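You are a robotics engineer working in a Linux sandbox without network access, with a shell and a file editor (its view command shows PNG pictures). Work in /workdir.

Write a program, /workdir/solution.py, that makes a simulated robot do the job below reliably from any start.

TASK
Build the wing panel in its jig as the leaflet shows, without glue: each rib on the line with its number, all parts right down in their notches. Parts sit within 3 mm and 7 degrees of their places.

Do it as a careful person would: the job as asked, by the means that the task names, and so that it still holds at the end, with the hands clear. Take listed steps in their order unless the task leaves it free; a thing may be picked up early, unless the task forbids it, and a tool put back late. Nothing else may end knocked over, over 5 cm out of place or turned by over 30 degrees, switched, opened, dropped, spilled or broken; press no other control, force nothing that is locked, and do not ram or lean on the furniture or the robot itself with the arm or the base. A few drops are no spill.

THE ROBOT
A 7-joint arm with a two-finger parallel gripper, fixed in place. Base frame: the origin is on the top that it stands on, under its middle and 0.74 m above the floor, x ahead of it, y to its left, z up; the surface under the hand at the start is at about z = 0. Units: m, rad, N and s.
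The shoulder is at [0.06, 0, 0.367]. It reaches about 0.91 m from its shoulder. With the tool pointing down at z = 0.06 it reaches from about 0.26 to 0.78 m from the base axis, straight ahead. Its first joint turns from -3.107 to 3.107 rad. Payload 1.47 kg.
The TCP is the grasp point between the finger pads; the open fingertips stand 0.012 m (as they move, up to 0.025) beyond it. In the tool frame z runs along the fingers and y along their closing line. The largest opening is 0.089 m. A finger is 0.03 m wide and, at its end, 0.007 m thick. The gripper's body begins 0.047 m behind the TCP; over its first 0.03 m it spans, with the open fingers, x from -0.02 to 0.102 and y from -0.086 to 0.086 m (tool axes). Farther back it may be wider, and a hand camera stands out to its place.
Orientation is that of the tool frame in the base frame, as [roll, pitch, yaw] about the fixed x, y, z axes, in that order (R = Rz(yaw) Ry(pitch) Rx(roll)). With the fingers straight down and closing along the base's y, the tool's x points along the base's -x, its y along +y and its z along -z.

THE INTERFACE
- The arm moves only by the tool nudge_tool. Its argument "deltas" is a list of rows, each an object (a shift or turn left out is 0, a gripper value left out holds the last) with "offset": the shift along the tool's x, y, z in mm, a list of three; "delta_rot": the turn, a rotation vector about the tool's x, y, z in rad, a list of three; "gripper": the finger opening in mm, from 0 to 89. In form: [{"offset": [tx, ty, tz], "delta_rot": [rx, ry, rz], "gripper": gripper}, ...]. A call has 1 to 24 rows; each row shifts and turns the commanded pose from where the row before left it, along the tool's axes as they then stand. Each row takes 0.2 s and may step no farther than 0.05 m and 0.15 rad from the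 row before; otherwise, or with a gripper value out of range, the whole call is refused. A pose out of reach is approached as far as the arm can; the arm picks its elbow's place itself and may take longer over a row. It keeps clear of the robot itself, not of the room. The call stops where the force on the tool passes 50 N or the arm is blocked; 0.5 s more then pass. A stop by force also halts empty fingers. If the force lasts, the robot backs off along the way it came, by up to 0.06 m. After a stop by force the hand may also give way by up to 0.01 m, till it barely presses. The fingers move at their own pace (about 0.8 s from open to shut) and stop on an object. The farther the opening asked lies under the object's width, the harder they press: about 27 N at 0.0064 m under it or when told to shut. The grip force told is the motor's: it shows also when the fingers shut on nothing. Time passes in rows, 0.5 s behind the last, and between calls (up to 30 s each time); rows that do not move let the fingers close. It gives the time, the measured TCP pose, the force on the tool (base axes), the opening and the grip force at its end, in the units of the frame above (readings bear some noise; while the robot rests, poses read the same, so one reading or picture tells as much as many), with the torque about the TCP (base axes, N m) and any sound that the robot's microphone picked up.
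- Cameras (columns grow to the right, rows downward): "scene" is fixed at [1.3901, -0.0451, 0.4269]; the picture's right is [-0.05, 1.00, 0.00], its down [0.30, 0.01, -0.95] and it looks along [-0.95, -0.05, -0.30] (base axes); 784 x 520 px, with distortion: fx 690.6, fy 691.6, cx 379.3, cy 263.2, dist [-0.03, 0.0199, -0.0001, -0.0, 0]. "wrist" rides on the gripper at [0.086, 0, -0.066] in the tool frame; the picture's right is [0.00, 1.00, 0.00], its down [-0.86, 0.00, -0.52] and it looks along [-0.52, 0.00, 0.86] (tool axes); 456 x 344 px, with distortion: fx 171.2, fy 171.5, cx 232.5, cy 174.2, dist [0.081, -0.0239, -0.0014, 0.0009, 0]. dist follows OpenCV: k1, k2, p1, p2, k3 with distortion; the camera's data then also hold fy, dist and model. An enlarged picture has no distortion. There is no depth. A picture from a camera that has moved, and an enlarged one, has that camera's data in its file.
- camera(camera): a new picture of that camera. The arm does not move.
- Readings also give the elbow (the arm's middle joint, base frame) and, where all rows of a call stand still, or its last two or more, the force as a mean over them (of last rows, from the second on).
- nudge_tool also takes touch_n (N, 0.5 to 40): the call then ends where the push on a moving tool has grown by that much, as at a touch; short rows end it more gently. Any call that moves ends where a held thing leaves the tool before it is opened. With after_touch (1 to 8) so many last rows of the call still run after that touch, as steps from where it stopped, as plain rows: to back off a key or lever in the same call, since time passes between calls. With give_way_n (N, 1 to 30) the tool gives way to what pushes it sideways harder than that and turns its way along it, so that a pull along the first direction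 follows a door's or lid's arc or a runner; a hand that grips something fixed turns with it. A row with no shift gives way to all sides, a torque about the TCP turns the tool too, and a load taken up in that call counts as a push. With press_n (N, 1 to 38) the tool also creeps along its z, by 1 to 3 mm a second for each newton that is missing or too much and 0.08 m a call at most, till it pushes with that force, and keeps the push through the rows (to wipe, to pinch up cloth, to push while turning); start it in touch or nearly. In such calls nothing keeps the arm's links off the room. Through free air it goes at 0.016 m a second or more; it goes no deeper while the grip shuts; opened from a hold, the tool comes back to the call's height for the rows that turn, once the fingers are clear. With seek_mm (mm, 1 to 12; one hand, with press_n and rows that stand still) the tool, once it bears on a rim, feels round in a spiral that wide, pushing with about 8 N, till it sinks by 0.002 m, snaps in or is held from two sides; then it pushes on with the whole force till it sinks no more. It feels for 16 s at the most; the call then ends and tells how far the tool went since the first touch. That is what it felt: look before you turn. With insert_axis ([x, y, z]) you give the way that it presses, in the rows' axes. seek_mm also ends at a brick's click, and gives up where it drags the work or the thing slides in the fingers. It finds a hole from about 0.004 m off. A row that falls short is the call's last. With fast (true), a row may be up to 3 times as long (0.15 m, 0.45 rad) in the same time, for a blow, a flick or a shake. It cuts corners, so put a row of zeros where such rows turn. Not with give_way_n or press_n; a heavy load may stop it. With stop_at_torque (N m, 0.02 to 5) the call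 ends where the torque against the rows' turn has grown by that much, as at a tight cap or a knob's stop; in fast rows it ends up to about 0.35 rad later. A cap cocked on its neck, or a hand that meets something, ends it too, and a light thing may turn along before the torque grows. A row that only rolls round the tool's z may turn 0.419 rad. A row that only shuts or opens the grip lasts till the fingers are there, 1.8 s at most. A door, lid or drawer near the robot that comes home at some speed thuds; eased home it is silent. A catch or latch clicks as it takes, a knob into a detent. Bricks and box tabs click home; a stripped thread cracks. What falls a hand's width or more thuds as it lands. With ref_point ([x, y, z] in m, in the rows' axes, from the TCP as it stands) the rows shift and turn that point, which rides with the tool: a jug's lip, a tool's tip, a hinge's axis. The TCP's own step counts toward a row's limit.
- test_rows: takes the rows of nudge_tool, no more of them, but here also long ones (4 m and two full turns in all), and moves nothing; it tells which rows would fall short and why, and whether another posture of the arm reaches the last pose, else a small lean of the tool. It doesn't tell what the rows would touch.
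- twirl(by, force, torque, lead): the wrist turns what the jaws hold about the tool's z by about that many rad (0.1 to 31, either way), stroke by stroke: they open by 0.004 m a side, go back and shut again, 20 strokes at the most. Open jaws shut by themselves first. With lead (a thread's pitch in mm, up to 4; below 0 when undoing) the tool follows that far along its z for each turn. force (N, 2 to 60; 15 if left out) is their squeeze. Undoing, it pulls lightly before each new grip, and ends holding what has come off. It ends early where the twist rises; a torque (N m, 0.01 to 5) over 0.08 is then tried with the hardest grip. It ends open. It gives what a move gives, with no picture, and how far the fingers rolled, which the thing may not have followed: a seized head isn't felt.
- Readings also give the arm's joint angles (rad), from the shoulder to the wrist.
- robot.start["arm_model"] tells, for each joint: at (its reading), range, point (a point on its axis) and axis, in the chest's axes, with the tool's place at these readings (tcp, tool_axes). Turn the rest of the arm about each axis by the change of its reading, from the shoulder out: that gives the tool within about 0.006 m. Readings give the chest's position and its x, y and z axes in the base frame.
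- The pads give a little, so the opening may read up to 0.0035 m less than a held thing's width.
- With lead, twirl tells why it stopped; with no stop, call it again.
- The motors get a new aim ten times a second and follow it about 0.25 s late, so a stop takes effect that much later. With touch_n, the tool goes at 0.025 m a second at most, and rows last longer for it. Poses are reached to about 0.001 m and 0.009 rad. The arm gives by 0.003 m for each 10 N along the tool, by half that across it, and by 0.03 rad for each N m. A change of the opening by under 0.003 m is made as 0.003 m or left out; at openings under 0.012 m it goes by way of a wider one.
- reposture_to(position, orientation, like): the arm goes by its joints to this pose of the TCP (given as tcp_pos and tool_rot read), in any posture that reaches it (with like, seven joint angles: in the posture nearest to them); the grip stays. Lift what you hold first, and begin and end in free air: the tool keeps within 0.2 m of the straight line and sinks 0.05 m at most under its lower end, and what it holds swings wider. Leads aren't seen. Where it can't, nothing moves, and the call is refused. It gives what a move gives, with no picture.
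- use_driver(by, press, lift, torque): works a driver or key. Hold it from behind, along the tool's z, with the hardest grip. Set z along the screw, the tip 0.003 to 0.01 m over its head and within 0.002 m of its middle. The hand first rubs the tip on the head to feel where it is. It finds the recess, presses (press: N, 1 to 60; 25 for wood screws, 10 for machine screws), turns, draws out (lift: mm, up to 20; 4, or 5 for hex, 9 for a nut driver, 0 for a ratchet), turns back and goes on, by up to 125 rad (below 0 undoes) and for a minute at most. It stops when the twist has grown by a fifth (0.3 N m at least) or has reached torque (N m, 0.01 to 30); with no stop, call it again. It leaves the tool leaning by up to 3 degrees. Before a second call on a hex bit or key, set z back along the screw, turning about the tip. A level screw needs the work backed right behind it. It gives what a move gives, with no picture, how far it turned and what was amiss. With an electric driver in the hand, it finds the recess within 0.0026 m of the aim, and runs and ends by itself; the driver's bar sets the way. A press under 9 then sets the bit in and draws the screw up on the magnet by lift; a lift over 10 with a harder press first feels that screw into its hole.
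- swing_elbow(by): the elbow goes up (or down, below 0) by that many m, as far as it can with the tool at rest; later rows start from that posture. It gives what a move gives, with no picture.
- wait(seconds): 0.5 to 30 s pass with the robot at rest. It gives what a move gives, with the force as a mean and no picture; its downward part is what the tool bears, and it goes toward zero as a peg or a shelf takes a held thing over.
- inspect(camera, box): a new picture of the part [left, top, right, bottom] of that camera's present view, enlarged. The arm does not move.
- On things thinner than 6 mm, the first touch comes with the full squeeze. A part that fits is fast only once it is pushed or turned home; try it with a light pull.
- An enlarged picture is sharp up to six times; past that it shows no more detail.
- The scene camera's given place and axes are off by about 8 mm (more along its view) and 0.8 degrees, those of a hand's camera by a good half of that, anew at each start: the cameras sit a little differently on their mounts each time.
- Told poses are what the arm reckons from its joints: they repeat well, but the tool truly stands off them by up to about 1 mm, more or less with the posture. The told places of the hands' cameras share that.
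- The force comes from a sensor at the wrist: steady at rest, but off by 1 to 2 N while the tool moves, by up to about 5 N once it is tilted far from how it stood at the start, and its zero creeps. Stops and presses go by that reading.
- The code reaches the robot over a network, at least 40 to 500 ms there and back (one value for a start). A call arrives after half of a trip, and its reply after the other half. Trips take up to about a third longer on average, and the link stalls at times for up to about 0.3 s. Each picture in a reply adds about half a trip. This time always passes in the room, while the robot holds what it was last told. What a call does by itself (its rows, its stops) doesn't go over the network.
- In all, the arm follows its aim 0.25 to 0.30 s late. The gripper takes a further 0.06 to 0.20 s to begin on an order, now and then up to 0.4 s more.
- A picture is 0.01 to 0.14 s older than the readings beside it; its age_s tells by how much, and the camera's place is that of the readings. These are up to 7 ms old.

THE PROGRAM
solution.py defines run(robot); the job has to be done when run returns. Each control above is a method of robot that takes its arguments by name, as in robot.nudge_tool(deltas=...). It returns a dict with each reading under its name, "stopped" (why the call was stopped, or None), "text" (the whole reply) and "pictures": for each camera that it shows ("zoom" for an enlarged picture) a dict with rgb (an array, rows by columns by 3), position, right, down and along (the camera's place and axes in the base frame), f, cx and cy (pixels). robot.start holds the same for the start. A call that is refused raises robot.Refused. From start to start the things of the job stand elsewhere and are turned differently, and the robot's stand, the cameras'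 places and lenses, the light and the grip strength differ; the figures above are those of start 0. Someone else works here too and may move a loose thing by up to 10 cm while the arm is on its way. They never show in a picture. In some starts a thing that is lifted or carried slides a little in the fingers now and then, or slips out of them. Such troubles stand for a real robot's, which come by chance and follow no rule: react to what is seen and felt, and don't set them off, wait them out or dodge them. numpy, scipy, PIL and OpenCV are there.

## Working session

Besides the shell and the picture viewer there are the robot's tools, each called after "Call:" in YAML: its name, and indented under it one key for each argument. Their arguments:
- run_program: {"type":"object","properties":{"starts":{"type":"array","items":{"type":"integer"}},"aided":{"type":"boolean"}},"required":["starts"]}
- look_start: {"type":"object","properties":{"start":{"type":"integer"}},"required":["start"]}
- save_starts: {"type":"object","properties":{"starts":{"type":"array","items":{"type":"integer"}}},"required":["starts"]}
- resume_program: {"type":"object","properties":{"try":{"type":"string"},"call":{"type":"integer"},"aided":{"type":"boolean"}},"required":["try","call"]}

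Start 0 reads:
time_s: 0.0
tcp_pos: [0.303, -0.2293, 0.3123]
tool_rot: [3.141, 0.0, -3.141]
wrist_force: [0.0, 0.0, 0.0]
torque: [0.0, 0.0, 0.0]
opening: 0.0887
grasp_force: 0.1
joint angles: [-0.848, -0.45, 0.084, 2.515, 0.042, 1.077, 2.349]
elbow: [0.0098, 0.063, 0.6539]
chest position: [-0.0002, 0.0, 0.3669]
chest axes: [[1.0, 0.0004, 0.0], [-0.0004, 1.0, 0.0], [0.0, 0.0, 1.0]]
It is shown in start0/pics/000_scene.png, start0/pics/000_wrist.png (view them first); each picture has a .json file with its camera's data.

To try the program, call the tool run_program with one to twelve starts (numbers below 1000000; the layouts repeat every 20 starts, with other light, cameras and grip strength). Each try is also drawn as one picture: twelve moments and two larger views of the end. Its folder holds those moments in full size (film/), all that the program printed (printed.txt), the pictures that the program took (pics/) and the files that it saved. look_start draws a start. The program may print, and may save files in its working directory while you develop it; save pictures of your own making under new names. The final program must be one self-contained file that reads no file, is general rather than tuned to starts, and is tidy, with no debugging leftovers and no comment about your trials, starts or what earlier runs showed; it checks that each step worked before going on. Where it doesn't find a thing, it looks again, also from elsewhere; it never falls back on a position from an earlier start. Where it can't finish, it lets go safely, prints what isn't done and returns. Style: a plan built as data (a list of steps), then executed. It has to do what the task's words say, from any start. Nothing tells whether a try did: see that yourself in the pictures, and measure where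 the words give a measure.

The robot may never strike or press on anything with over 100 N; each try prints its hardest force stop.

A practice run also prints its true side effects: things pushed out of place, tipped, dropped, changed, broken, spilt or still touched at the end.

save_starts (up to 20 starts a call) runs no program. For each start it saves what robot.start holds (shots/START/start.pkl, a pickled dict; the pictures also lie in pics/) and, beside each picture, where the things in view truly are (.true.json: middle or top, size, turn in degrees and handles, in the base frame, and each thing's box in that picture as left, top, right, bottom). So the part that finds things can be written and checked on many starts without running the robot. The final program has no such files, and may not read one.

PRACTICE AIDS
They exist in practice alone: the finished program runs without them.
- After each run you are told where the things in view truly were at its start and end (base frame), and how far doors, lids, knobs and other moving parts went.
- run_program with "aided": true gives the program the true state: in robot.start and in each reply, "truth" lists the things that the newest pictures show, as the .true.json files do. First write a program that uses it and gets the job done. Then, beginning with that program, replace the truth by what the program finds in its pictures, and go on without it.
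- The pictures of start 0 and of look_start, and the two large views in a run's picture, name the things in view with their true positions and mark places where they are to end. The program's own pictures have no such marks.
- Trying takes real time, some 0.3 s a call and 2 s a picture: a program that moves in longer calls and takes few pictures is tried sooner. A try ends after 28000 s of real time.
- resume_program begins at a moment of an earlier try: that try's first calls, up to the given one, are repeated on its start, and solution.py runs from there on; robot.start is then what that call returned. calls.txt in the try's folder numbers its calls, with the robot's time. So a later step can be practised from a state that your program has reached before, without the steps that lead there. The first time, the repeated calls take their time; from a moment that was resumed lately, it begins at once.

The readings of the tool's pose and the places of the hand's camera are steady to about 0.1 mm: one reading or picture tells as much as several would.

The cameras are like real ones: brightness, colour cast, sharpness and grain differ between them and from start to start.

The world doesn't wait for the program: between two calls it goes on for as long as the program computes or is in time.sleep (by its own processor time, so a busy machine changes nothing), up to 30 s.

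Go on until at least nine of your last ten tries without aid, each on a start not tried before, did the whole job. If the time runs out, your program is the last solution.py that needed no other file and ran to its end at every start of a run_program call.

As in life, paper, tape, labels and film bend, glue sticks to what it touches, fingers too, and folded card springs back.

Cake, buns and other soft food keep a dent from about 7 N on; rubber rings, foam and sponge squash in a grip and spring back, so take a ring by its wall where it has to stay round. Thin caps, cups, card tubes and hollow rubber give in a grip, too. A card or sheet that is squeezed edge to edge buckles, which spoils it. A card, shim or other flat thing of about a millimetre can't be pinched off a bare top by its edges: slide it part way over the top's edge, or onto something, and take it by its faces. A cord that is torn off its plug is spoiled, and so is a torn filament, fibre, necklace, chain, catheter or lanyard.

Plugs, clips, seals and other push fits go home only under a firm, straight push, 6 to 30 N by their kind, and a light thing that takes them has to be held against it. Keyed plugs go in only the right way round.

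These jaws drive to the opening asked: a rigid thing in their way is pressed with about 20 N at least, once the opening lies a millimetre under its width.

```bash
cd /workdir; ls -laR . | head -50; cat start0/pics/*.json
```

```text
.:
total 16
drwxr-xr-x  4 agent agent 4096 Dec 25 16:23 .
drwxr-xr-x 22 root  root  4096 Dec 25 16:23 ..
drwxr-xr-x  2 agent agent 4096 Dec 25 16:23 pics
drwxr-xr-x  3 agent agent 4096 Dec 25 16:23 start0

./pics:
total 8
drwxr-xr-x 2 agent agent 4096 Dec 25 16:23 .
drwxr-xr-x 4 agent agent 4096 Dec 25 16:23 ..

./start0:
total 12
drwxr-xr-x 3 agent agent 4096 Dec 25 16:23 .
drwxr-xr-x 4 agent agent 4096 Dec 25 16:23 ..
drwxr-xr-x 2 agent agent 4096 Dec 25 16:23 pics

./start0/pics:
total 864
drwxr-xr-x 2 agent agent   4096 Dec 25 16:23 .
drwxr-xr-x 3 agent agent   4096 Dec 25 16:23 ..
-rw-r--r-- 1 agent agent    273 Jan  1  1970 000_scene.json
-rw-r--r-- 1 agent agent 611137 Jan  1  1970 000_scene.png
-rw-r--r-- 1 agent agent    275 Jan  1  1970 000_wrist.json
-rw-r--r-- 1 agent agent 252439 Jan  1  1970 000_wrist.png
{"position": [1.3901, -0.0451, 0.4269], "right": [-0.0498, 0.9988, 0.0], "down": [0.3019, 0.015, -0.9532], "along": [-0.9521, -0.0475, -0.3022], "f": 690.6, "cx": 379.3, "cy": 263.2, "fy": 691.6, "dist": [-0.03, 0.0199, -0.0001, -0.0, 0], "model": "radial", "age_s": 0.028}{"position": [0.2171, -0.2294, 0.3788], "right": [-0.0002, 1.0, 0.0007], "down": [0.8565, -0.0002, 0.5161], "along": [0.5161, 0.0007, -0.8565], "f": 171.2, "cx": 232.5, "cy": 174.2, "fy": 171.5, "dist": [0.081, -0.0239, -0.0014, 0.0009, 0], "model": "radial", "age_s": 0.042}
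```

View /workdir/start0/pics/000_scene.png

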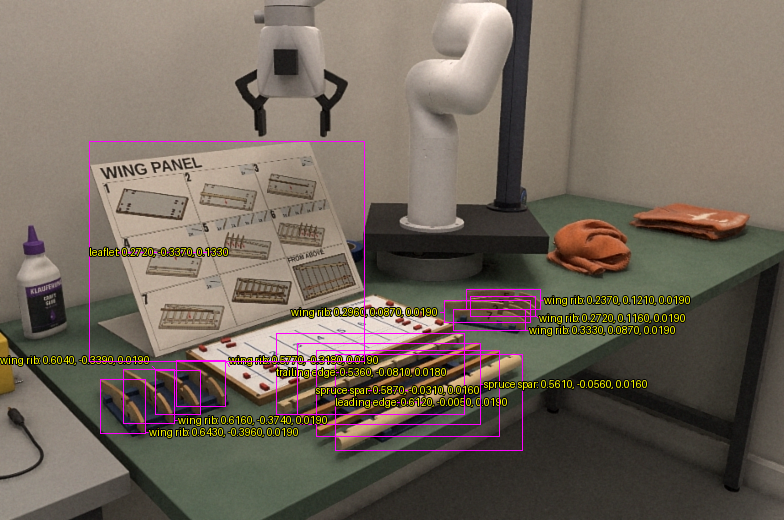

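View /workdir/start0/pics/000_wrist.png

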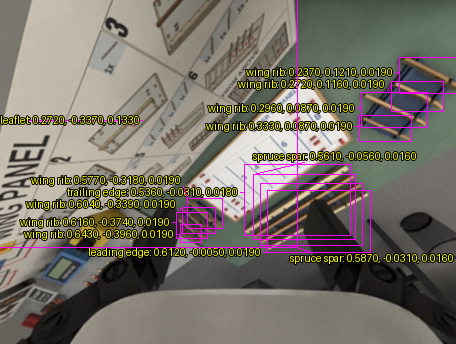

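Call:
save_starts:
  starts: [0,1,2,3,4,5,6,7,8,9,10,11,12,13,14,15,16,17,18,19]

```text
shots/0: start.pkl, pics/000_scene.true.json, pics/000_wrist.true.json
shots/1: start.pkl, pics/000_scene.true.json, pics/000_wrist.true.json
shots/2: start.pkl, pics/000_scene.true.json, pics/000_wrist.true.json
shots/3: start.pkl, pics/000_scene.true.json, pics/000_wrist.true.json
shots/4: start.pkl, pics/000_scene.true.json, pics/000_wrist.true.json
shots/5: start.pkl, pics/000_scene.true.json, pics/000_wrist.true.json
shots/6: start.pkl, pics/000_scene.true.json, pics/000_wrist.true.json
shots/7: start.pkl, pics/000_scene.true.json, pics/000_wrist.true.json
shots/8: start.pkl, pics/000_scene.true.json, pics/000_wrist.true.json
shots/9: start.pkl, pics/000_scene.true.json, pics/000_wrist.true.json
shots/10: start.pkl, pics/000_scene.true.json, pics/000_wrist.true.json
shots/11: start.pkl, pics/000_scene.true.json, pics/000_wrist.true.json
shots/12: start.pkl, pics/000_scene.true.json, pics/000_wrist.true.json
shots/13: start.pkl, pics/000_scene.true.json, pics/000_wrist.true.json
shots/14: start.pkl, pics/000_scene.true.json, pics/000_wrist.true.json
shots/15: start.pkl, pics/000_scene.true.json, pics/000_wrist.true.json
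shots/16: start.pkl, pics/000_scene.true.json, pics/000_wrist.true.json
shots/17: start.pkl, pics/000_scene.true.json, pics/000_wrist.true.json
shots/18: start.pkl, pics/000_scene.true.json, pics/000_wrist.true.json
shots/19: start.pkl, pics/000_scene.true.json, pics/000_wrist.true.json
```

```bash
cd /workdir; ls -R shots | head -30; nproc; free -g; python3 -c "import cv2,scipy,numpy;print(cv2.__version__,scipy.__version__,numpy.__version__)"; pip list 2>/dev/null
```

```text
shots:
0
1
10
11
12
13
14
15
16
17
18
19
2
3
4
5
6
7
8
9

shots/0:
pics
start.pkl

shots/0/pics:
000_scene.json
000_scene.png
000_scene.true.json
2
               total        used        free      shared  buff/cache   available
Mem:               3           0           3           0           0           3
Swap:              0           0           0
4.12.0 1.16.1 2.3.5
```

```bash
cd /workdir; cat shots/0/pics/000_scene.true.json; echo; python3 -c "
import pickle
s=pickle.load(open('shots/0/start.pkl','rb'))
for k,v in s.items():
    if k=='pictures':
        for kk,vv in v.items(): print(kk,{a:(b if a!='rgb' else b.shape) for a,b in vv.items()})
    else: print(k,v)
"
```

```text
{"time_s": 0.0, "things": [{"name": "leading edge", "centre": [0.612, -0.005, 0.019], "size": [0.322, 0.013, 0.014], "yaw": 135.0, "tilt": 0, "foot_top_z": [0.012, 0.026], "box": [335, 354, 522, 450]}, {"name": "trailing edge", "centre": [0.536, -0.081, 0.018], "size": [0.327, 0.013, 0.011], "yaw": 135.0, "tilt": 0, "foot_top_z": [0.012, 0.023], "box": [276, 333, 464, 414]}, {"name": "spruce spar", "centre": [0.587, -0.031, 0.016], "size": [0.322, 0.008, 0.008], "yaw": 135.0, "tilt": 0, "foot_top_z": [0.012, 0.02], "box": [316, 350, 499, 436]}, {"name": "spruce spar", "centre": [0.561, -0.056, 0.016], "size": [0.322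, 0.008, 0.008], "yaw": 135.0, "tilt": 0, "foot_top_z": [0.012, 0.02], "box": [297, 343, 480, 424]}, {"name": "wing rib", "centre": [0.616, -0.374, 0.019], "size": [0.004, 0.155, 0.025], "yaw": 132.0, "tilt": 0, "foot_top_z": [0.006, 0.031], "box": [123, 369, 174, 423]}, {"name": "wing rib", "centre": [0.296, 0.087, 0.019], "size": [0.004, 0.149, 0.025], "yaw": 157.0, "tilt": 0, "foot_top_z": [0.006, 0.031], "box": [444, 300, 530, 322]}, {"name": "wing rib", "centre": [0.643, -0.396, 0.019], "size": [0.004, 0.143, 0.025], "yaw": 132.0, "tilt": 0, "foot_top_z": [0.006, 0.031], "box": [100, 379, 145, 433]}, {"name": "wing rib", "centre": [0.577, -0.318, 0.019], "size": [0.004, 0.137, 0.025], "yaw": 132.0, "tilt": 0, "foot_top_z": [0.006, 0.031], "box": [176, 360, 225, 406]}, {"name": "wing rib", "centre": [0.237, 0.121, 0.019], "size": [0.004, 0.131, 0.025], "yaw": 157.0, "tilt": 0, "foot_top_z": [0.006, 0.031], "box": [466, 289, 540, 309]}, {"name": "wing rib", "centre": [0.604, -0.339, 0.019], "size": [0.004, 0.125, 0.025], "yaw": 132.0, "tilt": 0, "foot_top_z": [0.006, 0.031], "box": [155, 370, 200, 414]}, {"name": "wing rib", "centre": [0.333, 0.087, 0.019], "size": [0.004, 0.12, 0.025], "yaw": 157.0, "tilt": 0, "foot_top_z": [0.006, 0.031], "box": [453, 309, 525, 330]}, {"name": "wing rib", "centre": [0.272, 0.116, 0.019], "size": [0.004, 0.114, 0.025], "yaw": 157.0, "tilt": 0, "foot_top_z": [0.006, 0.031], "box": [470, 296, 535, 316]}, {"name": "leaflet", "centre": [0.272, -0.337, 0.133], "size": [0.42, 0.193, 0.265], "yaw": 138.0, "tilt": 0, "foot_top_z": [0.0, 0.265], "box": [89, 141, 364, 361]}]}
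stopped None
text time_s: 0.0
tcp_pos: [0.303, -0.2293, 0.3123]
tool_rot: [3.141, 0.0, -3.141]
wrist_force: [0.0, 0.0, 0.0]
torque: [0.0, 0.0, 0.0]
opening: 0.0887
grasp_force: 0.1
joint angles: [-0.848, -0.45, 0.084, 2.515, 0.042, 1.077, 2.349]
elbow: [0.0098, 0.063, 0.6539]
chest position: [-0.0002, 0.0, 0.3669]
chest axes: [[1.0, 0.0004, 0.0], [-0.0004, 1.0, 0.0], [0.0, 0.0, 1.0]]
time_s 0.0
tcp_pos [0.303, -0.2293, 0.3123]
tool_rot [3.141, 0.0, -3.141]
wrist_force [0.0, 0.0, 0.0]
torque [0.0, 0.0, 0.0]
opening 0.0887
grasp_force 0.1
joint angles [-0.848, -0.45, 0.084, 2.515, 0.042, 1.077, 2.349]
elbow [0.0098, 0.063, 0.6539]
chest position [-0.0002, 0.0, 0.3669]
chest axes [[1.0, 0.0004, 0.0], [-0.0004, 1.0, 0.0], [0.0, 0.0, 1.0]]
scene {'position': array([ 1.3901, -0.0451,  0.4269]), 'right': array([-0.0498,  0.9988,  0.    ]), 'down': array([ 0.3019,  0.015 , -0.9532]), 'along': array([-0.9521, -0.0475, -0.3022]), 'f': 690.6, 'cx': 379.3, 'cy': 263.2, 'fy': 691.6, 'dist': array([-0.03  ,  0.0199, -0.0001, -0.    ,  0.    ]), 'model': 'radial', 'age_s': 0.028, 'rgb': (520, 784, 3)}
wrist {'position': array([ 0.2171, -0.2294,  0.3788]), 'right': array([-2.e-04,  1.e+00,  7.e-04]), 'down': array([ 8.565e-01, -2.000e-04,  5.161e-01]), 'along': array([ 5.161e-01,  7.000e-04, -8.565e-01]), 'f': 171.2, 'cx': 232.5, 'cy': 174.2, 'fy': 171.5, 'dist': array([ 0.081 , -0.0239, -0.0014,  0.0009,  0.    ]), 'model': 'radial', 'age_s': 0.042, 'rgb': (344, 456, 3)}
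arm_model {'at': [-0.84858, -0.45117, 0.08343, 2.51502, 0.04136, 1.07704, 2.34886], 'range': [[-3.05433, 3.05433], [-2.02458, 2.05949], [-3.05433, 3.05433], [-0.05236, 3.15905], [-3.05433, 3.05433], [-1.65806, 3.10669], [-3.05433, 3.05433]], 'point': [[0.06, 0.0, 0.0], [0.06, 0.0, 0.0], [-0.0244, 0.0959, 0.2637], [0.01, 0.0634, 0.2865], [0.2496, -0.1754, 0.1923], [0.2496, -0.1754, 0.1923], [0.3029, -0.2295, 0.0952]], 'axis': [[0.0, 0.0, 1.0], [0.7503, 0.661, 0.0], [-0.2882, 0.3272, 0.8999], [0.6982, 0.715, -0.0363], [0.6177, -0.6273, -0.4743], [0.7125, 0.7016, 0.0], [-0.0002, 0.0003, -1.0]], 'slides': [False, False, False, False, False, False, False], 'tcp': [0.3028, -0.2294, -0.0546], 'tool_axes': [[-1.0, 0.0004, 0.0002], [0.0004, 1.0, 0.0003], [-0.0002, 0.0003, -1.0]]}
```

View /workdir/shots/0/pics/000_scene.png

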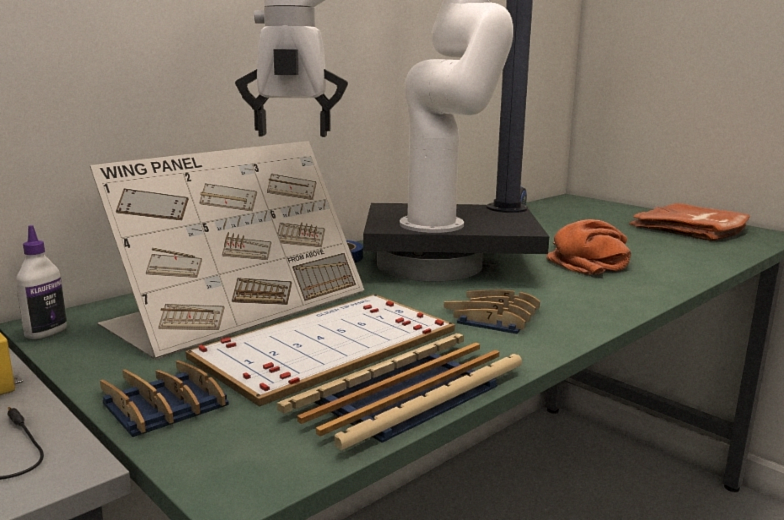

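```bash
cd /workdir; mkdir -p tmp; python3 -c "
from PIL import Image
for g in range(4):
    M=Image.new('RGB',(784*2,520*3))
    for i in range(5):
        M.paste(Image.open(f'shots/{g*5+i}/pics/000_scene.png'),((i%2)*784,(i//2)*520))
    M.save(f'tmp/m{g}.png')
"
python3 -c "
import json,pickle
for s in range(20):
    t=json.load(open(f'shots/{s}/pics/000_scene.true.json'))['things']
    st=pickle.load(open(f'shots/{s}/start.pkl','rb'))
    print(s, st['tcp_pos'], st['tool_rot'], st['chest position'], st['pictures']['scene']['position'],st['pictures']['scene']['f'],st['pictures']['wrist']['f'])
    for x in t: print('   ',x['name'],x['centre'],x['size'],x['yaw'],x['foot_top_z'])
" > tmp/all.txt; head -90 tmp/all.txt
```

```text
0 [0.303, -0.2293, 0.3123] [3.141, 0.0, -3.141] [-0.0002, 0.0, 0.3669] [ 1.3901 -0.0451  0.4269] 690.6 171.2
    leading edge [0.612, -0.005, 0.019] [0.322, 0.013, 0.014] 135.0 [0.012, 0.026]
    trailing edge [0.536, -0.081, 0.018] [0.327, 0.013, 0.011] 135.0 [0.012, 0.023]
    spruce spar [0.587, -0.031, 0.016] [0.322, 0.008, 0.008] 135.0 [0.012, 0.02]
    spruce spar [0.561, -0.056, 0.016] [0.322, 0.008, 0.008] 135.0 [0.012, 0.02]
    wing rib [0.616, -0.374, 0.019] [0.004, 0.155, 0.025] 132.0 [0.006, 0.031]
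    wing rib [0.296, 0.087, 0.019] [0.004, 0.149, 0.025] 157.0 [0.006, 0.031]
    wing rib [0.643, -0.396, 0.019] [0.004, 0.143, 0.025] 132.0 [0.006, 0.031]
    wing rib [0.577, -0.318, 0.019] [0.004, 0.137, 0.025] 132.0 [0.006, 0.031]
    wing rib [0.237, 0.121, 0.019] [0.004, 0.131, 0.025] 157.0 [0.006, 0.031]
    wing rib [0.604, -0.339, 0.019] [0.004, 0.125, 0.025] 132.0 [0.006, 0.031]
    wing rib [0.333, 0.087, 0.019] [0.004, 0.12, 0.025] 157.0 [0.006, 0.031]
    wing rib [0.272, 0.116, 0.019] [0.004, 0.114, 0.025] 157.0 [0.006, 0.031]
    leaflet [0.272, -0.337, 0.133] [0.42, 0.193, 0.265] 138.0 [0.0, 0.265]
1 [0.4757, 0.2425, 0.2453] [3.141, 0.0, -3.142] [-0.0001, 0.0001, 0.367] [ 1.5399 -0.5271  0.6568] 690.6 171.2
    leading edge [0.586, 0.026, 0.019] [0.322, 0.013, 0.014] 135.0 [0.012, 0.026]
    trailing edge [0.51, -0.051, 0.018] [0.327, 0.013, 0.011] 135.0 [0.012, 0.023]
    spruce spar [0.56, 0.001, 0.016] [0.322, 0.008, 0.008] 135.0 [0.012, 0.02]
    spruce spar [0.535, -0.025, 0.016] [0.322, 0.008, 0.008] 135.0 [0.012, 0.02]
    wing rib [0.659, -0.343, 0.019] [0.004, 0.155, 0.025] 134.0 [0.006, 0.031]
    wing rib [0.212, 0.026, 0.019] [0.004, 0.149, 0.025] 105.0 [0.006, 0.031]
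    wing rib [0.686, -0.363, 0.019] [0.004, 0.143, 0.025] 134.0 [0.006, 0.031]
    wing rib [0.618, -0.288, 0.019] [0.004, 0.137, 0.025] 134.0 [0.006, 0.031]
    wing rib [0.202, 0.094, 0.019] [0.004, 0.131, 0.025] 105.0 [0.006, 0.031]
    wing rib [0.646, -0.308, 0.019] [0.004, 0.125, 0.025] 134.0 [0.006, 0.031]
    wing rib [0.235, -0.003, 0.019] [0.004, 0.12, 0.025] 105.0 [0.006, 0.031]
    wing rib [0.22, 0.063, 0.019] [0.004, 0.114, 0.025] 105.0 [0.006, 0.031]
    stick rest [0.548, -0.012, 0.006] [0.21, 0.128, 0.012] 135.0 [0.0, 0.012]
    rib holder [0.222, 0.046, 0.007] [0.124, 0.102, 0.013] 105.0 [0.0, 0.013]
2 [0.2157, -0.3528, 0.2589] [3.141, 0.0, 3.141] [0.0001, -0.0, 0.3672] [ 1.1388 -0.4938  0.5119] 615.1 171.2
    leading edge [0.536, -0.01, 0.019] [0.322, 0.013, 0.014] 136.0 [0.012, 0.026]
    trailing edge [0.46, -0.087, 0.018] [0.327, 0.013, 0.011] 136.0 [0.012, 0.023]
    spruce spar [0.511, -0.036, 0.016] [0.322, 0.008, 0.008] 136.0 [0.012, 0.02]
    spruce spar [0.486, -0.061, 0.016] [0.322, 0.008, 0.008] 136.0 [0.012, 0.02]
    wing rib [0.628, -0.37, 0.019] [0.004, 0.155, 0.025] 137.0 [0.006, 0.031]
    wing rib [0.222, 0.007, 0.019] [0.004, 0.149, 0.025] 128.0 [0.006, 0.031]
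    wing rib [0.657, -0.389, 0.019] [0.004, 0.143, 0.025] 137.0 [0.006, 0.031]
    wing rib [0.584, -0.318, 0.019] [0.004, 0.137, 0.025] 137.0 [0.006, 0.031]
    wing rib [0.187, 0.066, 0.019] [0.004, 0.131, 0.025] 128.0 [0.006, 0.031]
    wing rib [0.613, -0.337, 0.019] [0.004, 0.125, 0.025] 137.0 [0.006, 0.031]
    wing rib [0.255, -0.01, 0.019] [0.004, 0.12, 0.025] 128.0 [0.006, 0.031]
    wing rib [0.215, 0.045, 0.019] [0.004, 0.114, 0.025] 128.0 [0.006, 0.031]
    leaflet [0.19, -0.407, 0.133] [0.42, 0.193, 0.265] 137.0 [0.0, 0.265]
    masking tape [-0.078, -0.233, 0.013] [0.112, 0.112, 0.025] -45.0 [0.0, 0.025]
3 [0.4629, -0.0084, 0.258] [3.142, 0.0, -3.14] [0.0001, 0.0001, 0.3671] [0.2113 0.8955 0.629 ] 690.6 171.2
    leading edge [0.419, -0.196, 0.019] [0.322, 0.013, 0.014] -21.0 [0.012, 0.026]
    trailing edge [0.577, -0.135, 0.018] [0.327, 0.013, 0.011] 138.0 [0.012, 0.023]
    spruce spar [0.625, -0.081, 0.016] [0.322, 0.008, 0.008] 138.0 [0.012, 0.02]
    spruce spar [0.601, -0.108, 0.016] [0.322, 0.008, 0.008] 138.0 [0.012, 0.02]
    wing rib [0.664, -0.4, 0.019] [0.004, 0.155, 0.025] 140.0 [0.006, 0.031]
    wing rib [0.348, 0.056, 0.019] [0.004, 0.149, 0.025] 139.0 [0.006, 0.031]
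    wing rib [0.694, -0.418, 0.019] [0.004, 0.143, 0.025] 140.0 [0.006, 0.031]
    wing rib [0.618, -0.35, 0.019] [0.004, 0.137, 0.025] 140.0 [0.006, 0.031]
    wing rib [0.303, 0.107, 0.019] [0.004, 0.131, 0.025] 139.0 [0.006, 0.031]
    wing rib [0.648, -0.367, 0.019] [0.004, 0.125, 0.025] 140.0 [0.006, 0.031]
    wing rib [0.383, 0.045, 0.019] [0.004, 0.12, 0.025] 139.0 [0.006, 0.031]
    wing rib [0.334, 0.091, 0.019] [0.004, 0.114, 0.025] 139.0 [0.006, 0.031]
    rib holder [0.345, 0.078, 0.007] [0.124, 0.102, 0.013] 139.0 [0.0, 0.013]
    stick rest [0.613, -0.095, 0.006] [0.21, 0.128, 0.012] 138.0 [0.0, 0.012]
4 [0.4506, 0.1053, 0.3076] [-3.14, 0.0, -3.142] [-0.0001, -0.0001, 0.367] [0.2958 0.731  0.4044] 690.6 171.2
    leading edge [0.638, -0.041, 0.016] [0.322, 0.013, 0.014] -54.0 [0.001, 0.032]
    trailing edge [0.527, -0.086, 0.018] [0.327, 0.013, 0.011] 132.0 [0.012, 0.023]
    spruce spar [0.58, -0.037, 0.016] [0.322, 0.008, 0.008] 132.0 [0.012, 0.02]
    spruce spar [0.553, -0.062, 0.016] [0.322, 0.008, 0.008] 132.0 [0.012, 0.02]
    wing rib [0.648, -0.413, 0.019] [0.004, 0.155, 0.025] 134.0 [0.006, 0.031]
    wing rib [0.317, 0.065, 0.019] [0.004, 0.149, 0.025] 145.0 [0.006, 0.031]
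    wing rib [0.675, -0.434, 0.019] [0.004, 0.143, 0.025] 134.0 [0.006, 0.031]
    wing rib [0.606, -0.359, 0.019] [0.004, 0.137, 0.025] 134.0 [0.006, 0.031]
    wing rib [0.267, 0.112, 0.019] [0.004, 0.131, 0.025] 145.0 [0.006, 0.031]
    wing rib [0.634, -0.379, 0.019] [0.004, 0.125, 0.025] 134.0 [0.006, 0.031]
    wing rib [0.353, 0.058, 0.019] [0.004, 0.12, 0.025] 145.0 [0.006, 0.031]
    wing rib [0.299, 0.099, 0.019] [0.004, 0.114, 0.025] 145.0 [0.006, 0.031]
    rib holder [0.312, 0.088, 0.007] [0.124, 0.102, 0.013] 145.0 [0.0, 0.013]
    stick rest [0.567, -0.05, 0.006] [0.21, 0.128, 0.012] 132.0 [0.0, 0.012]
5 [0.4215, -0.192, 0.3401] [3.14, 0.0, -3.14] [-0.0002, -0.0001, 0.367] [0.3924 0.7689 0.4582] 690.6 171.2
    leading edge [0.576, 0.027, 0.019] [0.322, 0.013, 0.014] 133.0 [0.012, 0.026]
    trailing edge [0.497, -0.047, 0.018] [0.327, 0.013, 0.011] 133.0 [0.012, 0.023]
    spruce spar [0.55, 0.002, 0.016] [0.322, 0.008, 0.008] 133.0 [0.012, 0.02]
    spruce spar [0.524, -0.022, 0.016] [0.322, 0.008, 0.008] 133.0 [0.012, 0.02]
    wing rib [0.641, -0.348, 0.019] [0.004, 0.155, 0.025] 135.0 [0.006, 0.031]
    wing rib [0.303, 0.118, 0.019] [0.004, 0.149, 0.025] 111.0 [0.006, 0.031]
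    wing rib [0.669, -0.368, 0.019] [0.004, 0.143, 0.025] 135.0 [0.006, 0.031]
    wing rib [0.599, -0.294, 0.019] [0.004, 0.137, 0.025] 135.0 [0.006, 0.031]
    wing rib [0.288, 0.185, 0.019] [0.004, 0.131, 0.025] 111.0 [0.006, 0.031]
    wing rib [0.628, -0.314, 0.019] [0.004, 0.125, 0.025] 135.0 [0.006, 0.031]
    wing rib [0.329, 0.092, 0.019] [0.004, 0.12, 0.025] 111.0 [0.006, 0.031]
    wing rib [0.308, 0.157, 0.019] [0.004, 0.114, 0.025] 111.0 [0.006, 0.031]
    leaflet [0.225, -0.371, 0.133] [0.42, 0.193, 0.265] 136.0 [0.0, 0.265]
    stick rest [0.537, -0.01, 0.006] [0.21, 0.128, 0.012] 133.0 [0.0, 0.012]
    rib holder [0.642, -0.323, 0.007] [0.124, 0.102, 0.013] 135.0 [0.0, 0.013]
```

View /workdir/tmp/m0.png

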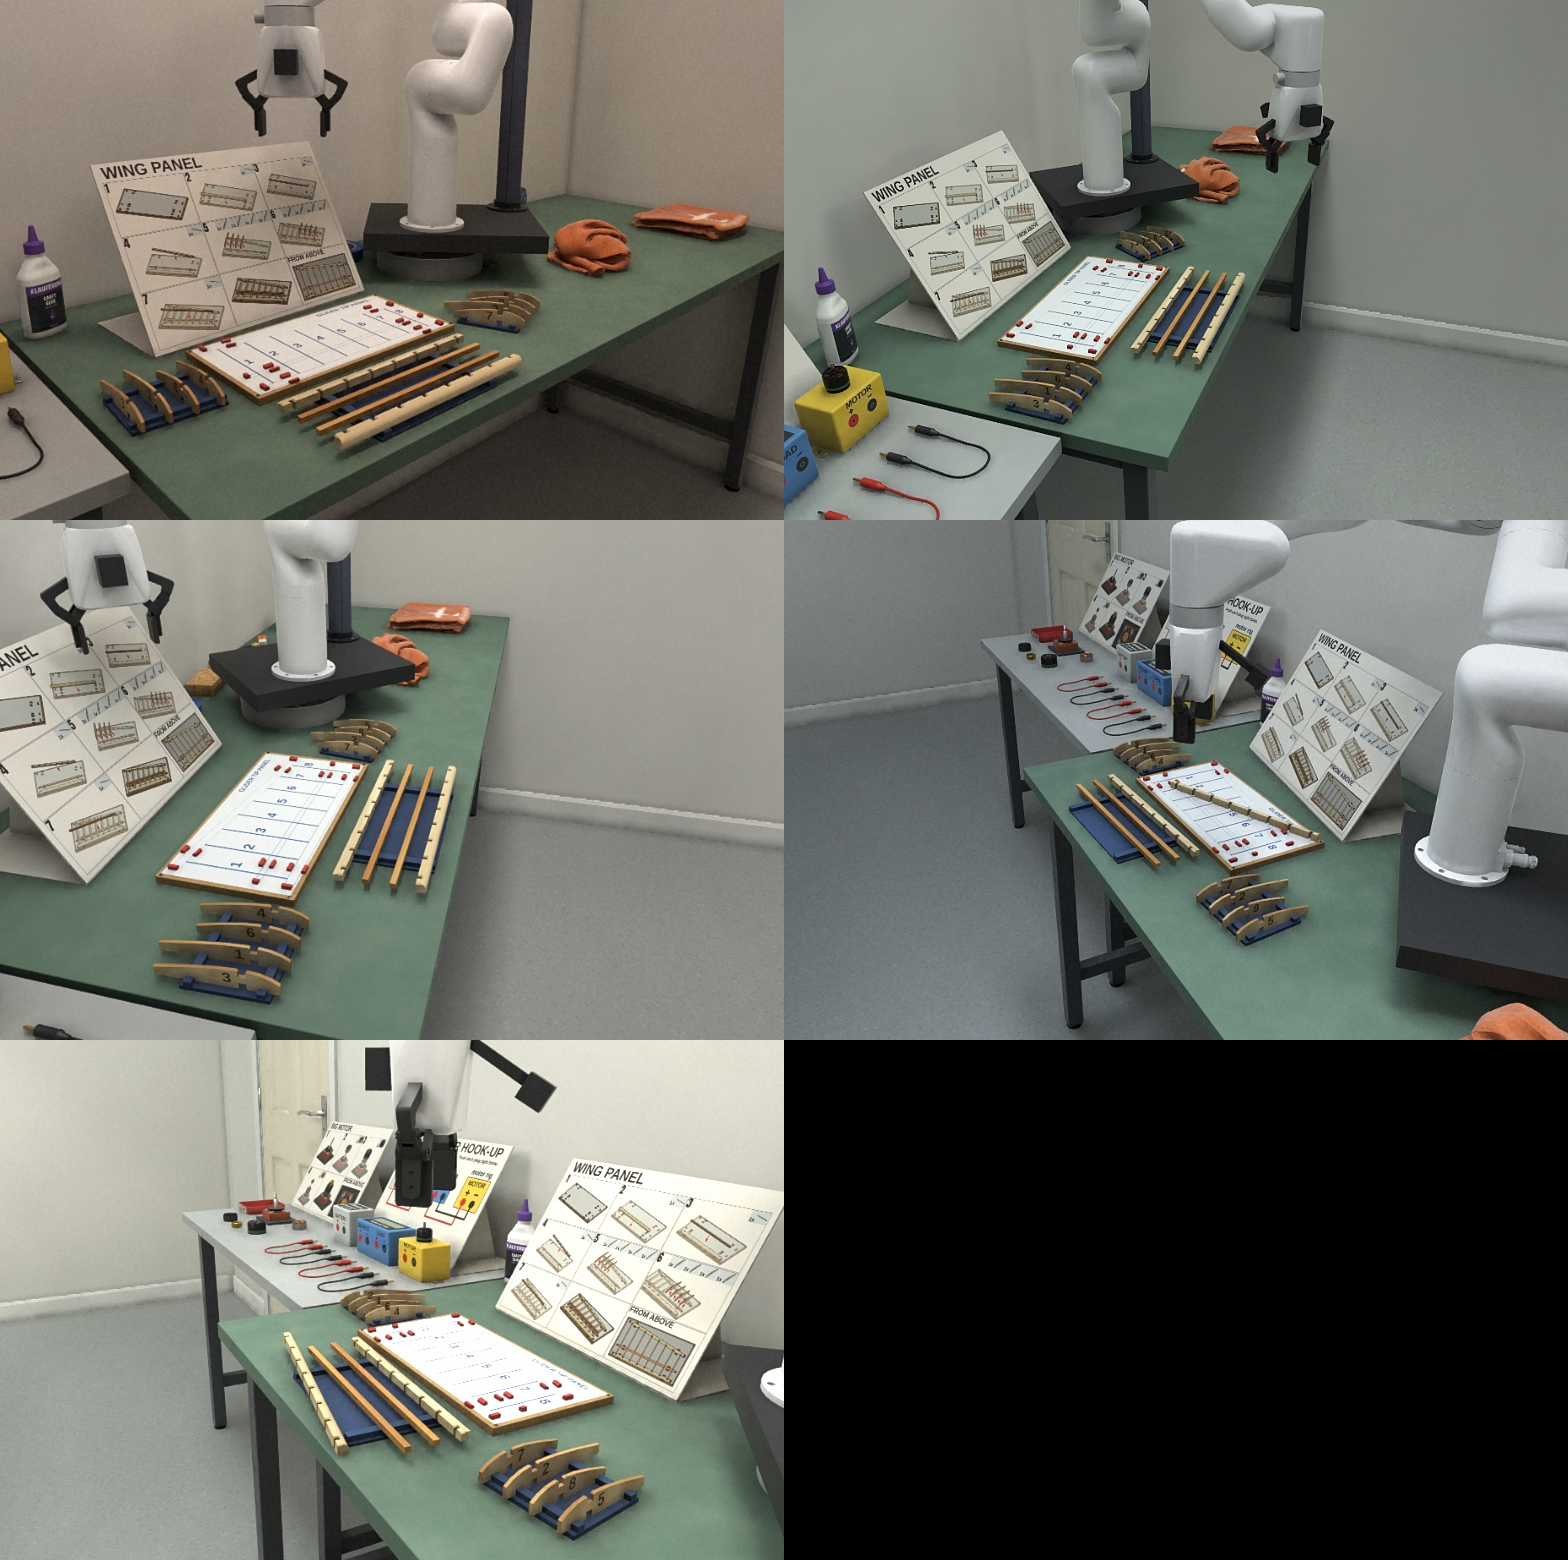

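Call:
look_start:
  start: 1

```text
time_s: 0.0
tcp_pos: [0.4757, 0.2425, 0.2453]
tool_rot: [3.141, 0.0, -3.142]
wrist_force: [0.0, 0.0, 0.0]
torque: [0.0, 0.0, 0.0]
opening: 0.0889
grasp_force: 0.1
joint angles: [0.173, 0.145, 0.365, 2.124, -0.066, 0.885, -2.564]
elbow: [0.1459, 0.0341, 0.65]
chest position: [-0.0001, 0.0001, 0.367]
chest axes: [[1.0, 0.0004, 0.0], [-0.0004, 1.0, 0.0], [0.0, 0.0, 1.0]]
pictures: runs/002_start1/pics/000_scene.png, runs/002_start1/pics/000_wrist.png
```

```bash
cd /workdir; grep -v "wing rib" tmp/all.txt | tail -n +44
```

```text
    leading edge [0.554, -0.035, 0.019] [0.322, 0.013, 0.014] 133.0 [0.012, 0.026]
    trailing edge [0.475, -0.108, 0.018] [0.327, 0.013, 0.011] 133.0 [0.012, 0.023]
    spruce spar [0.528, -0.059, 0.016] [0.322, 0.008, 0.008] 133.0 [0.012, 0.02]
    spruce spar [0.502, -0.084, 0.016] [0.322, 0.008, 0.008] 133.0 [0.012, 0.02]
    stick rest [0.515, -0.072, 0.006] [0.21, 0.128, 0.012] 133.0 [0.0, 0.012]
    rib holder [0.226, 0.025, 0.007] [0.124, 0.102, 0.013] 133.0 [0.0, 0.013]
7 [0.4524, 0.0974, 0.3107] [3.141, 0.0, -3.142] [0.0, 0.0, 0.3669] [ 1.7314 -0.0209  0.5505] 690.6 171.2
    leading edge [0.645, -0.037, 0.019] [0.322, 0.013, 0.014] 136.0 [0.012, 0.026]
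    trailing edge [0.569, -0.114, 0.018] [0.327, 0.013, 0.011] 136.0 [0.012, 0.023]
    spruce spar [0.62, -0.063, 0.016] [0.322, 0.008, 0.008] 136.0 [0.012, 0.02]
    spruce spar [0.594, -0.089, 0.016] [0.322, 0.008, 0.008] 136.0 [0.012, 0.02]
    rib holder [0.267, 0.057, 0.007] [0.124, 0.102, 0.013] 106.0 [0.0, 0.013]
    stick rest [0.607, -0.076, 0.006] [0.21, 0.128, 0.012] 136.0 [0.0, 0.012]
8 [0.4623, -0.0254, 0.2932] [-3.141, 0.0, 3.14] [0.0001, -0.0, 0.367] [ 1.3903 -0.1937  0.5282] 690.6 171.2
    leading edge [0.631, -0.041, 0.019] [0.322, 0.013, 0.014] 135.0 [0.012, 0.026]
    trailing edge [0.555, -0.117, 0.018] [0.327, 0.013, 0.011] 135.0 [0.012, 0.023]
    spruce spar [0.606, -0.066, 0.016] [0.322, 0.008, 0.008] 135.0 [0.012, 0.02]
    spruce spar [0.58, -0.092, 0.016] [0.322, 0.008, 0.008] 135.0 [0.012, 0.02]
    stick rest [0.593, -0.079, 0.006] [0.21, 0.128, 0.012] 135.0 [0.0, 0.012]
    rib holder [0.244, -0.003, 0.007] [0.124, 0.102, 0.013] 131.0 [0.0, 0.013]
    leaflet [0.302, -0.36, 0.133] [0.42, 0.193, 0.265] 134.0 [0.0, 0.265]
9 [0.5123, -0.1502, 0.2524] [-3.142, 0.0, -3.141] [0.0, 0.0001, 0.367] [0.1276 0.7444 0.4001] 690.6 171.2
    leading edge [0.587, -0.045, 0.007] [0.322, 0.013, 0.014] 133.0 [0.0, 0.014]
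    trailing edge [0.454, -0.091, 0.018] [0.327, 0.013, 0.011] 132.0 [0.012, 0.023]
    spruce spar [0.508, -0.043, 0.016] [0.322, 0.008, 0.008] 132.0 [0.012, 0.02]
    spruce spar [0.481, -0.067, 0.016] [0.322, 0.008, 0.008] 132.0 [0.012, 0.02]
    stick rest [0.494, -0.055, 0.006] [0.21, 0.128, 0.012] 132.0 [0.0, 0.012]
    rib holder [0.542, -0.354, 0.007] [0.124, 0.102, 0.013] 134.0 [0.0, 0.013]
    leaflet [0.202, -0.353, 0.133] [0.42, 0.193, 0.265] 136.0 [0.0, 0.265]
    rib holder [0.277, 0.12, 0.007] [0.124, 0.102, 0.013] 113.0 [0.0, 0.013]
10 [0.4516, -0.1267, 0.3142] [3.142, 0.0, -3.14] [0.0, -0.0001, 0.367] [ 1.6107 -0.6096  0.5142] 690.6 171.2
    leading edge [0.625, -0.037, 0.019] [0.322, 0.013, 0.014] 137.0 [0.012, 0.026]
    trailing edge [0.55, -0.116, 0.018] [0.327, 0.013, 0.011] 137.0 [0.012, 0.023]
    spruce spar [0.6, -0.063, 0.016] [0.322, 0.008, 0.008] 137.0 [0.012, 0.02]
    spruce spar [0.575, -0.09, 0.016] [0.322, 0.008, 0.008] 137.0 [0.012, 0.02]
    stick rest [0.588, -0.077, 0.006] [0.21, 0.128, 0.012] 137.0 [0.0, 0.012]
    leaflet [0.285, -0.38, 0.133] [0.42, 0.193, 0.265] 128.0 [0.0, 0.265]
    rib holder [0.28, 0.065, 0.007] [0.124, 0.102, 0.013] 132.0 [0.0, 0.013]
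11 [0.4612, 0.0355, 0.2769] [-3.142, 0.0, -3.14] [-0.0001, -0.0001, 0.367] [0.5506 0.6896 0.5322] 690.6 171.2
    leading edge [0.636, -0.032, 0.019] [0.322, 0.013, 0.014] 132.0 [0.012, 0.026]
    trailing edge [0.556, -0.104, 0.018] [0.327, 0.013, 0.011] 132.0 [0.012, 0.023]
    spruce spar [0.609, -0.056, 0.016] [0.322, 0.008, 0.008] 132.0 [0.012, 0.02]
    spruce spar [0.583, -0.08, 0.016] [0.322, 0.008, 0.008] 132.0 [0.012, 0.02]
    stick rest [0.596, -0.068, 0.006] [0.21, 0.128, 0.012] 132.0 [0.0, 0.012]
    rib holder [0.282, 0.027, 0.007] [0.124, 0.102, 0.013] 127.0 [0.0, 0.013]
12 [0.3303, -0.1558, 0.2799] [3.141, 0.0, -3.14] [-0.0002, 0.0, 0.367] [ 1.2651 -0.1946  0.3966] 665.5 171.2
    leading edge [0.511, 0.021, 0.019] [0.322, 0.013, 0.014] 139.0 [0.012, 0.026]
    trailing edge [0.44, -0.06, 0.018] [0.327, 0.013, 0.011] 139.0 [0.012, 0.023]
    spruce spar [0.487, -0.006, 0.016] [0.322, 0.008, 0.008] 139.0 [0.012, 0.02]
    spruce spar [0.464, -0.033, 0.016] [0.322, 0.008, 0.008] 139.0 [0.012, 0.02]
    leaflet [0.184, -0.354, 0.133] [0.42, 0.193, 0.265] 149.0 [0.0, 0.265]
    stick rest [0.475, -0.019, 0.006] [0.21, 0.128, 0.012] 139.0 [0.0, 0.012]
    rib holder [0.236, 0.102, 0.007] [0.124, 0.102, 0.013] 110.0 [0.0, 0.013]
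    rib holder [0.57, -0.334, 0.007] [0.124, 0.102, 0.013] 133.0 [0.0, 0.013]
13 [0.389, -0.3574, 0.3053] [-3.14, 0.002, -3.14] [0.0001, -0.0001, 0.3669] [0.1451 0.6495 0.3476] 690.6 171.2
    leading edge [0.498, -0.226, 0.019] [0.322, 0.013, 0.014] 120.0 [0.012, 0.026]
    trailing edge [0.476, -0.024, 0.018] [0.327, 0.013, 0.011] 134.0 [0.012, 0.023]
    spruce spar [0.527, 0.026, 0.016] [0.322, 0.008, 0.008] 134.0 [0.012, 0.02]
    spruce spar [0.502, 0.001, 0.016] [0.322, 0.008, 0.008] 134.0 [0.012, 0.02]
    leaflet [0.318, -0.371, 0.133] [0.42, 0.193, 0.265] 136.0 [0.0, 0.265]
    glue bottle [0.439, -0.65, 0.088] [0.066, 0.042, 0.175] 155.0 [0.0, 0.175]
    rib holder [0.683, -0.364, 0.007] [0.124, 0.102, 0.013] 135.0 [0.0, 0.013]
14 [0.1877, -0.3662, 0.3281] [3.142, -0.001, -3.138] [-0.0, -0.0001, 0.367] [ 1.1876 -0.9822  0.4855] 690.6 171.2
    leading edge [0.492, -0.024, 0.019] [0.322, 0.013, 0.014] 135.0 [0.012, 0.026]
    trailing edge [0.415, -0.1, 0.018] [0.327, 0.013, 0.011] 135.0 [0.012, 0.023]
    spruce spar [0.466, -0.049, 0.016] [0.322, 0.008, 0.008] 135.0 [0.012, 0.02]
    spruce spar [0.44, -0.074, 0.016] [0.322, 0.008, 0.008] 135.0 [0.012, 0.02]
    leaflet [0.136, -0.392, 0.133] [0.42, 0.193, 0.265] 121.0 [0.0, 0.265]
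    glue bottle [0.297, -0.65, 0.088] [0.066, 0.042, 0.175] 155.0 [0.0, 0.175]
15 [0.4619, -0.0313, 0.3053] [-3.141, -0.002, -3.138] [-0.0001, 0.0001, 0.3672] [ 1.6007 -0.7408  0.3714] 690.6 171.2
    leading edge [0.667, -0.06, 0.019] [0.322, 0.013, 0.014] 136.0 [0.012, 0.026]
    trailing edge [0.592, -0.138, 0.018] [0.327, 0.013, 0.011] 136.0 [0.012, 0.023]
    spruce spar [0.642, -0.086, 0.016] [0.322, 0.008, 0.008] 136.0 [0.012, 0.02]
    spruce spar [0.617, -0.112, 0.016] [0.322, 0.008, 0.008] 136.0 [0.012, 0.02]
    stick rest [0.63, -0.099, 0.006] [0.21, 0.128, 0.012] 136.0 [0.0, 0.012]
    rib holder [0.256, 0.015, 0.007] [0.124, 0.102, 0.013] 102.0 [0.0, 0.013]
    leaflet [0.29, -0.376, 0.133] [0.42, 0.193, 0.265] 131.0 [0.0, 0.265]
16 [0.283, -0.2564, 0.251] [-3.14, 0.001, 3.14] [0.0, -0.0002, 0.3671] [ 1.3164 -0.1209  0.3591] 690.6 171.2
    leading edge [0.561, -0.036, 0.019] [0.322, 0.013, 0.014] 131.0 [0.012, 0.026]
    trailing edge [0.479, -0.107, 0.018] [0.327, 0.013, 0.011] 131.0 [0.012, 0.023]
    spruce spar [0.534, -0.06, 0.016] [0.322, 0.008, 0.008] 131.0 [0.012, 0.02]
    spruce spar [0.506, -0.083, 0.016] [0.322, 0.008, 0.008] 131.0 [0.012, 0.02]
    leaflet [0.23, -0.39, 0.133] [0.42, 0.193, 0.265] 140.0 [0.0, 0.265]
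    stick rest [0.52, -0.071, 0.006] [0.21, 0.128, 0.012] 131.0 [0.0, 0.012]
    rib holder [0.62, -0.348, 0.007] [0.124, 0.102, 0.013] 141.0 [0.0, 0.013]
    masking tape [-0.078, -0.233, 0.013] [0.112, 0.112, 0.025] -45.0 [0.0, 0.025]
17 [0.2988, -0.2593, 0.3238] [-3.142, 0.0, -3.142] [0.0001, 0.0, 0.3669] [0.1463 0.7051 0.3726] 690.6 171.2
    leading edge [0.621, -0.013, 0.019] [0.322, 0.013, 0.014] 134.0 [0.012, 0.026]
    trailing edge [0.544, -0.088, 0.018] [0.327, 0.013, 0.011] 134.0 [0.012, 0.023]
    spruce spar [0.595, -0.038, 0.016] [0.322, 0.008, 0.008] 134.0 [0.012, 0.02]
    spruce spar [0.57, -0.063, 0.016] [0.322, 0.008, 0.008] 134.0 [0.012, 0.02]
    leaflet [0.292, -0.376, 0.133] [0.42, 0.193, 0.265] 134.0 [0.0, 0.265]
    rib holder [0.236, 0.039, 0.007] [0.124, 0.102, 0.013] 136.0 [0.0, 0.013]
18 [0.5322, -0.0515, 0.2512] [3.14, 0.003, -3.141] [0.0, 0.0, 0.3671] [1.3666 0.0326 0.507 ] 690.6 171.2
    leading edge [0.629, -0.024, 0.019] [0.322, 0.013, 0.014] 138.0 [0.012, 0.026]
    trailing edge [0.557, -0.105, 0.018] [0.327, 0.013, 0.011] 138.0 [0.012, 0.023]
    spruce spar [0.605, -0.051, 0.016] [0.322, 0.008, 0.008] 138.0 [0.012, 0.02]
    spruce spar [0.581, -0.078, 0.016] [0.322, 0.008, 0.008] 138.0 [0.012, 0.02]
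    stick rest [0.593, -0.064, 0.006] [0.21, 0.128, 0.012] 138.0 [0.0, 0.012]
    rib holder [0.232, -0.011, 0.007] [0.124, 0.102, 0.013] 115.0 [0.0, 0.013]
    rib holder [0.678, -0.367, 0.007] [0.124, 0.102, 0.013] 132.0 [0.0, 0.013]
19 [0.4924, 0.0866, 0.2508] [-3.141, 0.0, -3.142] [0.0, -0.0, 0.3669] [ 1.3599 -0.0732  0.4369] 690.6 171.2
    leading edge [0.613, -0.009, 0.019] [0.322, 0.013, 0.014] 137.0 [0.012, 0.026]
    trailing edge [0.539, -0.088, 0.018] [0.327, 0.013, 0.011] 137.0 [0.012, 0.023]
    spruce spar [0.588, -0.035, 0.016] [0.322, 0.008, 0.008] 137.0 [0.012, 0.02]
    spruce spar [0.564, -0.061, 0.016] [0.322, 0.008, 0.008] 137.0 [0.012, 0.02]
    stick rest [0.576, -0.048, 0.006] [0.21, 0.128, 0.012] 137.0 [0.0, 0.012]
    rib holder [0.331, 0.128, 0.007] [0.124, 0.102, 0.013] 125.0 [0.0, 0.013]
```

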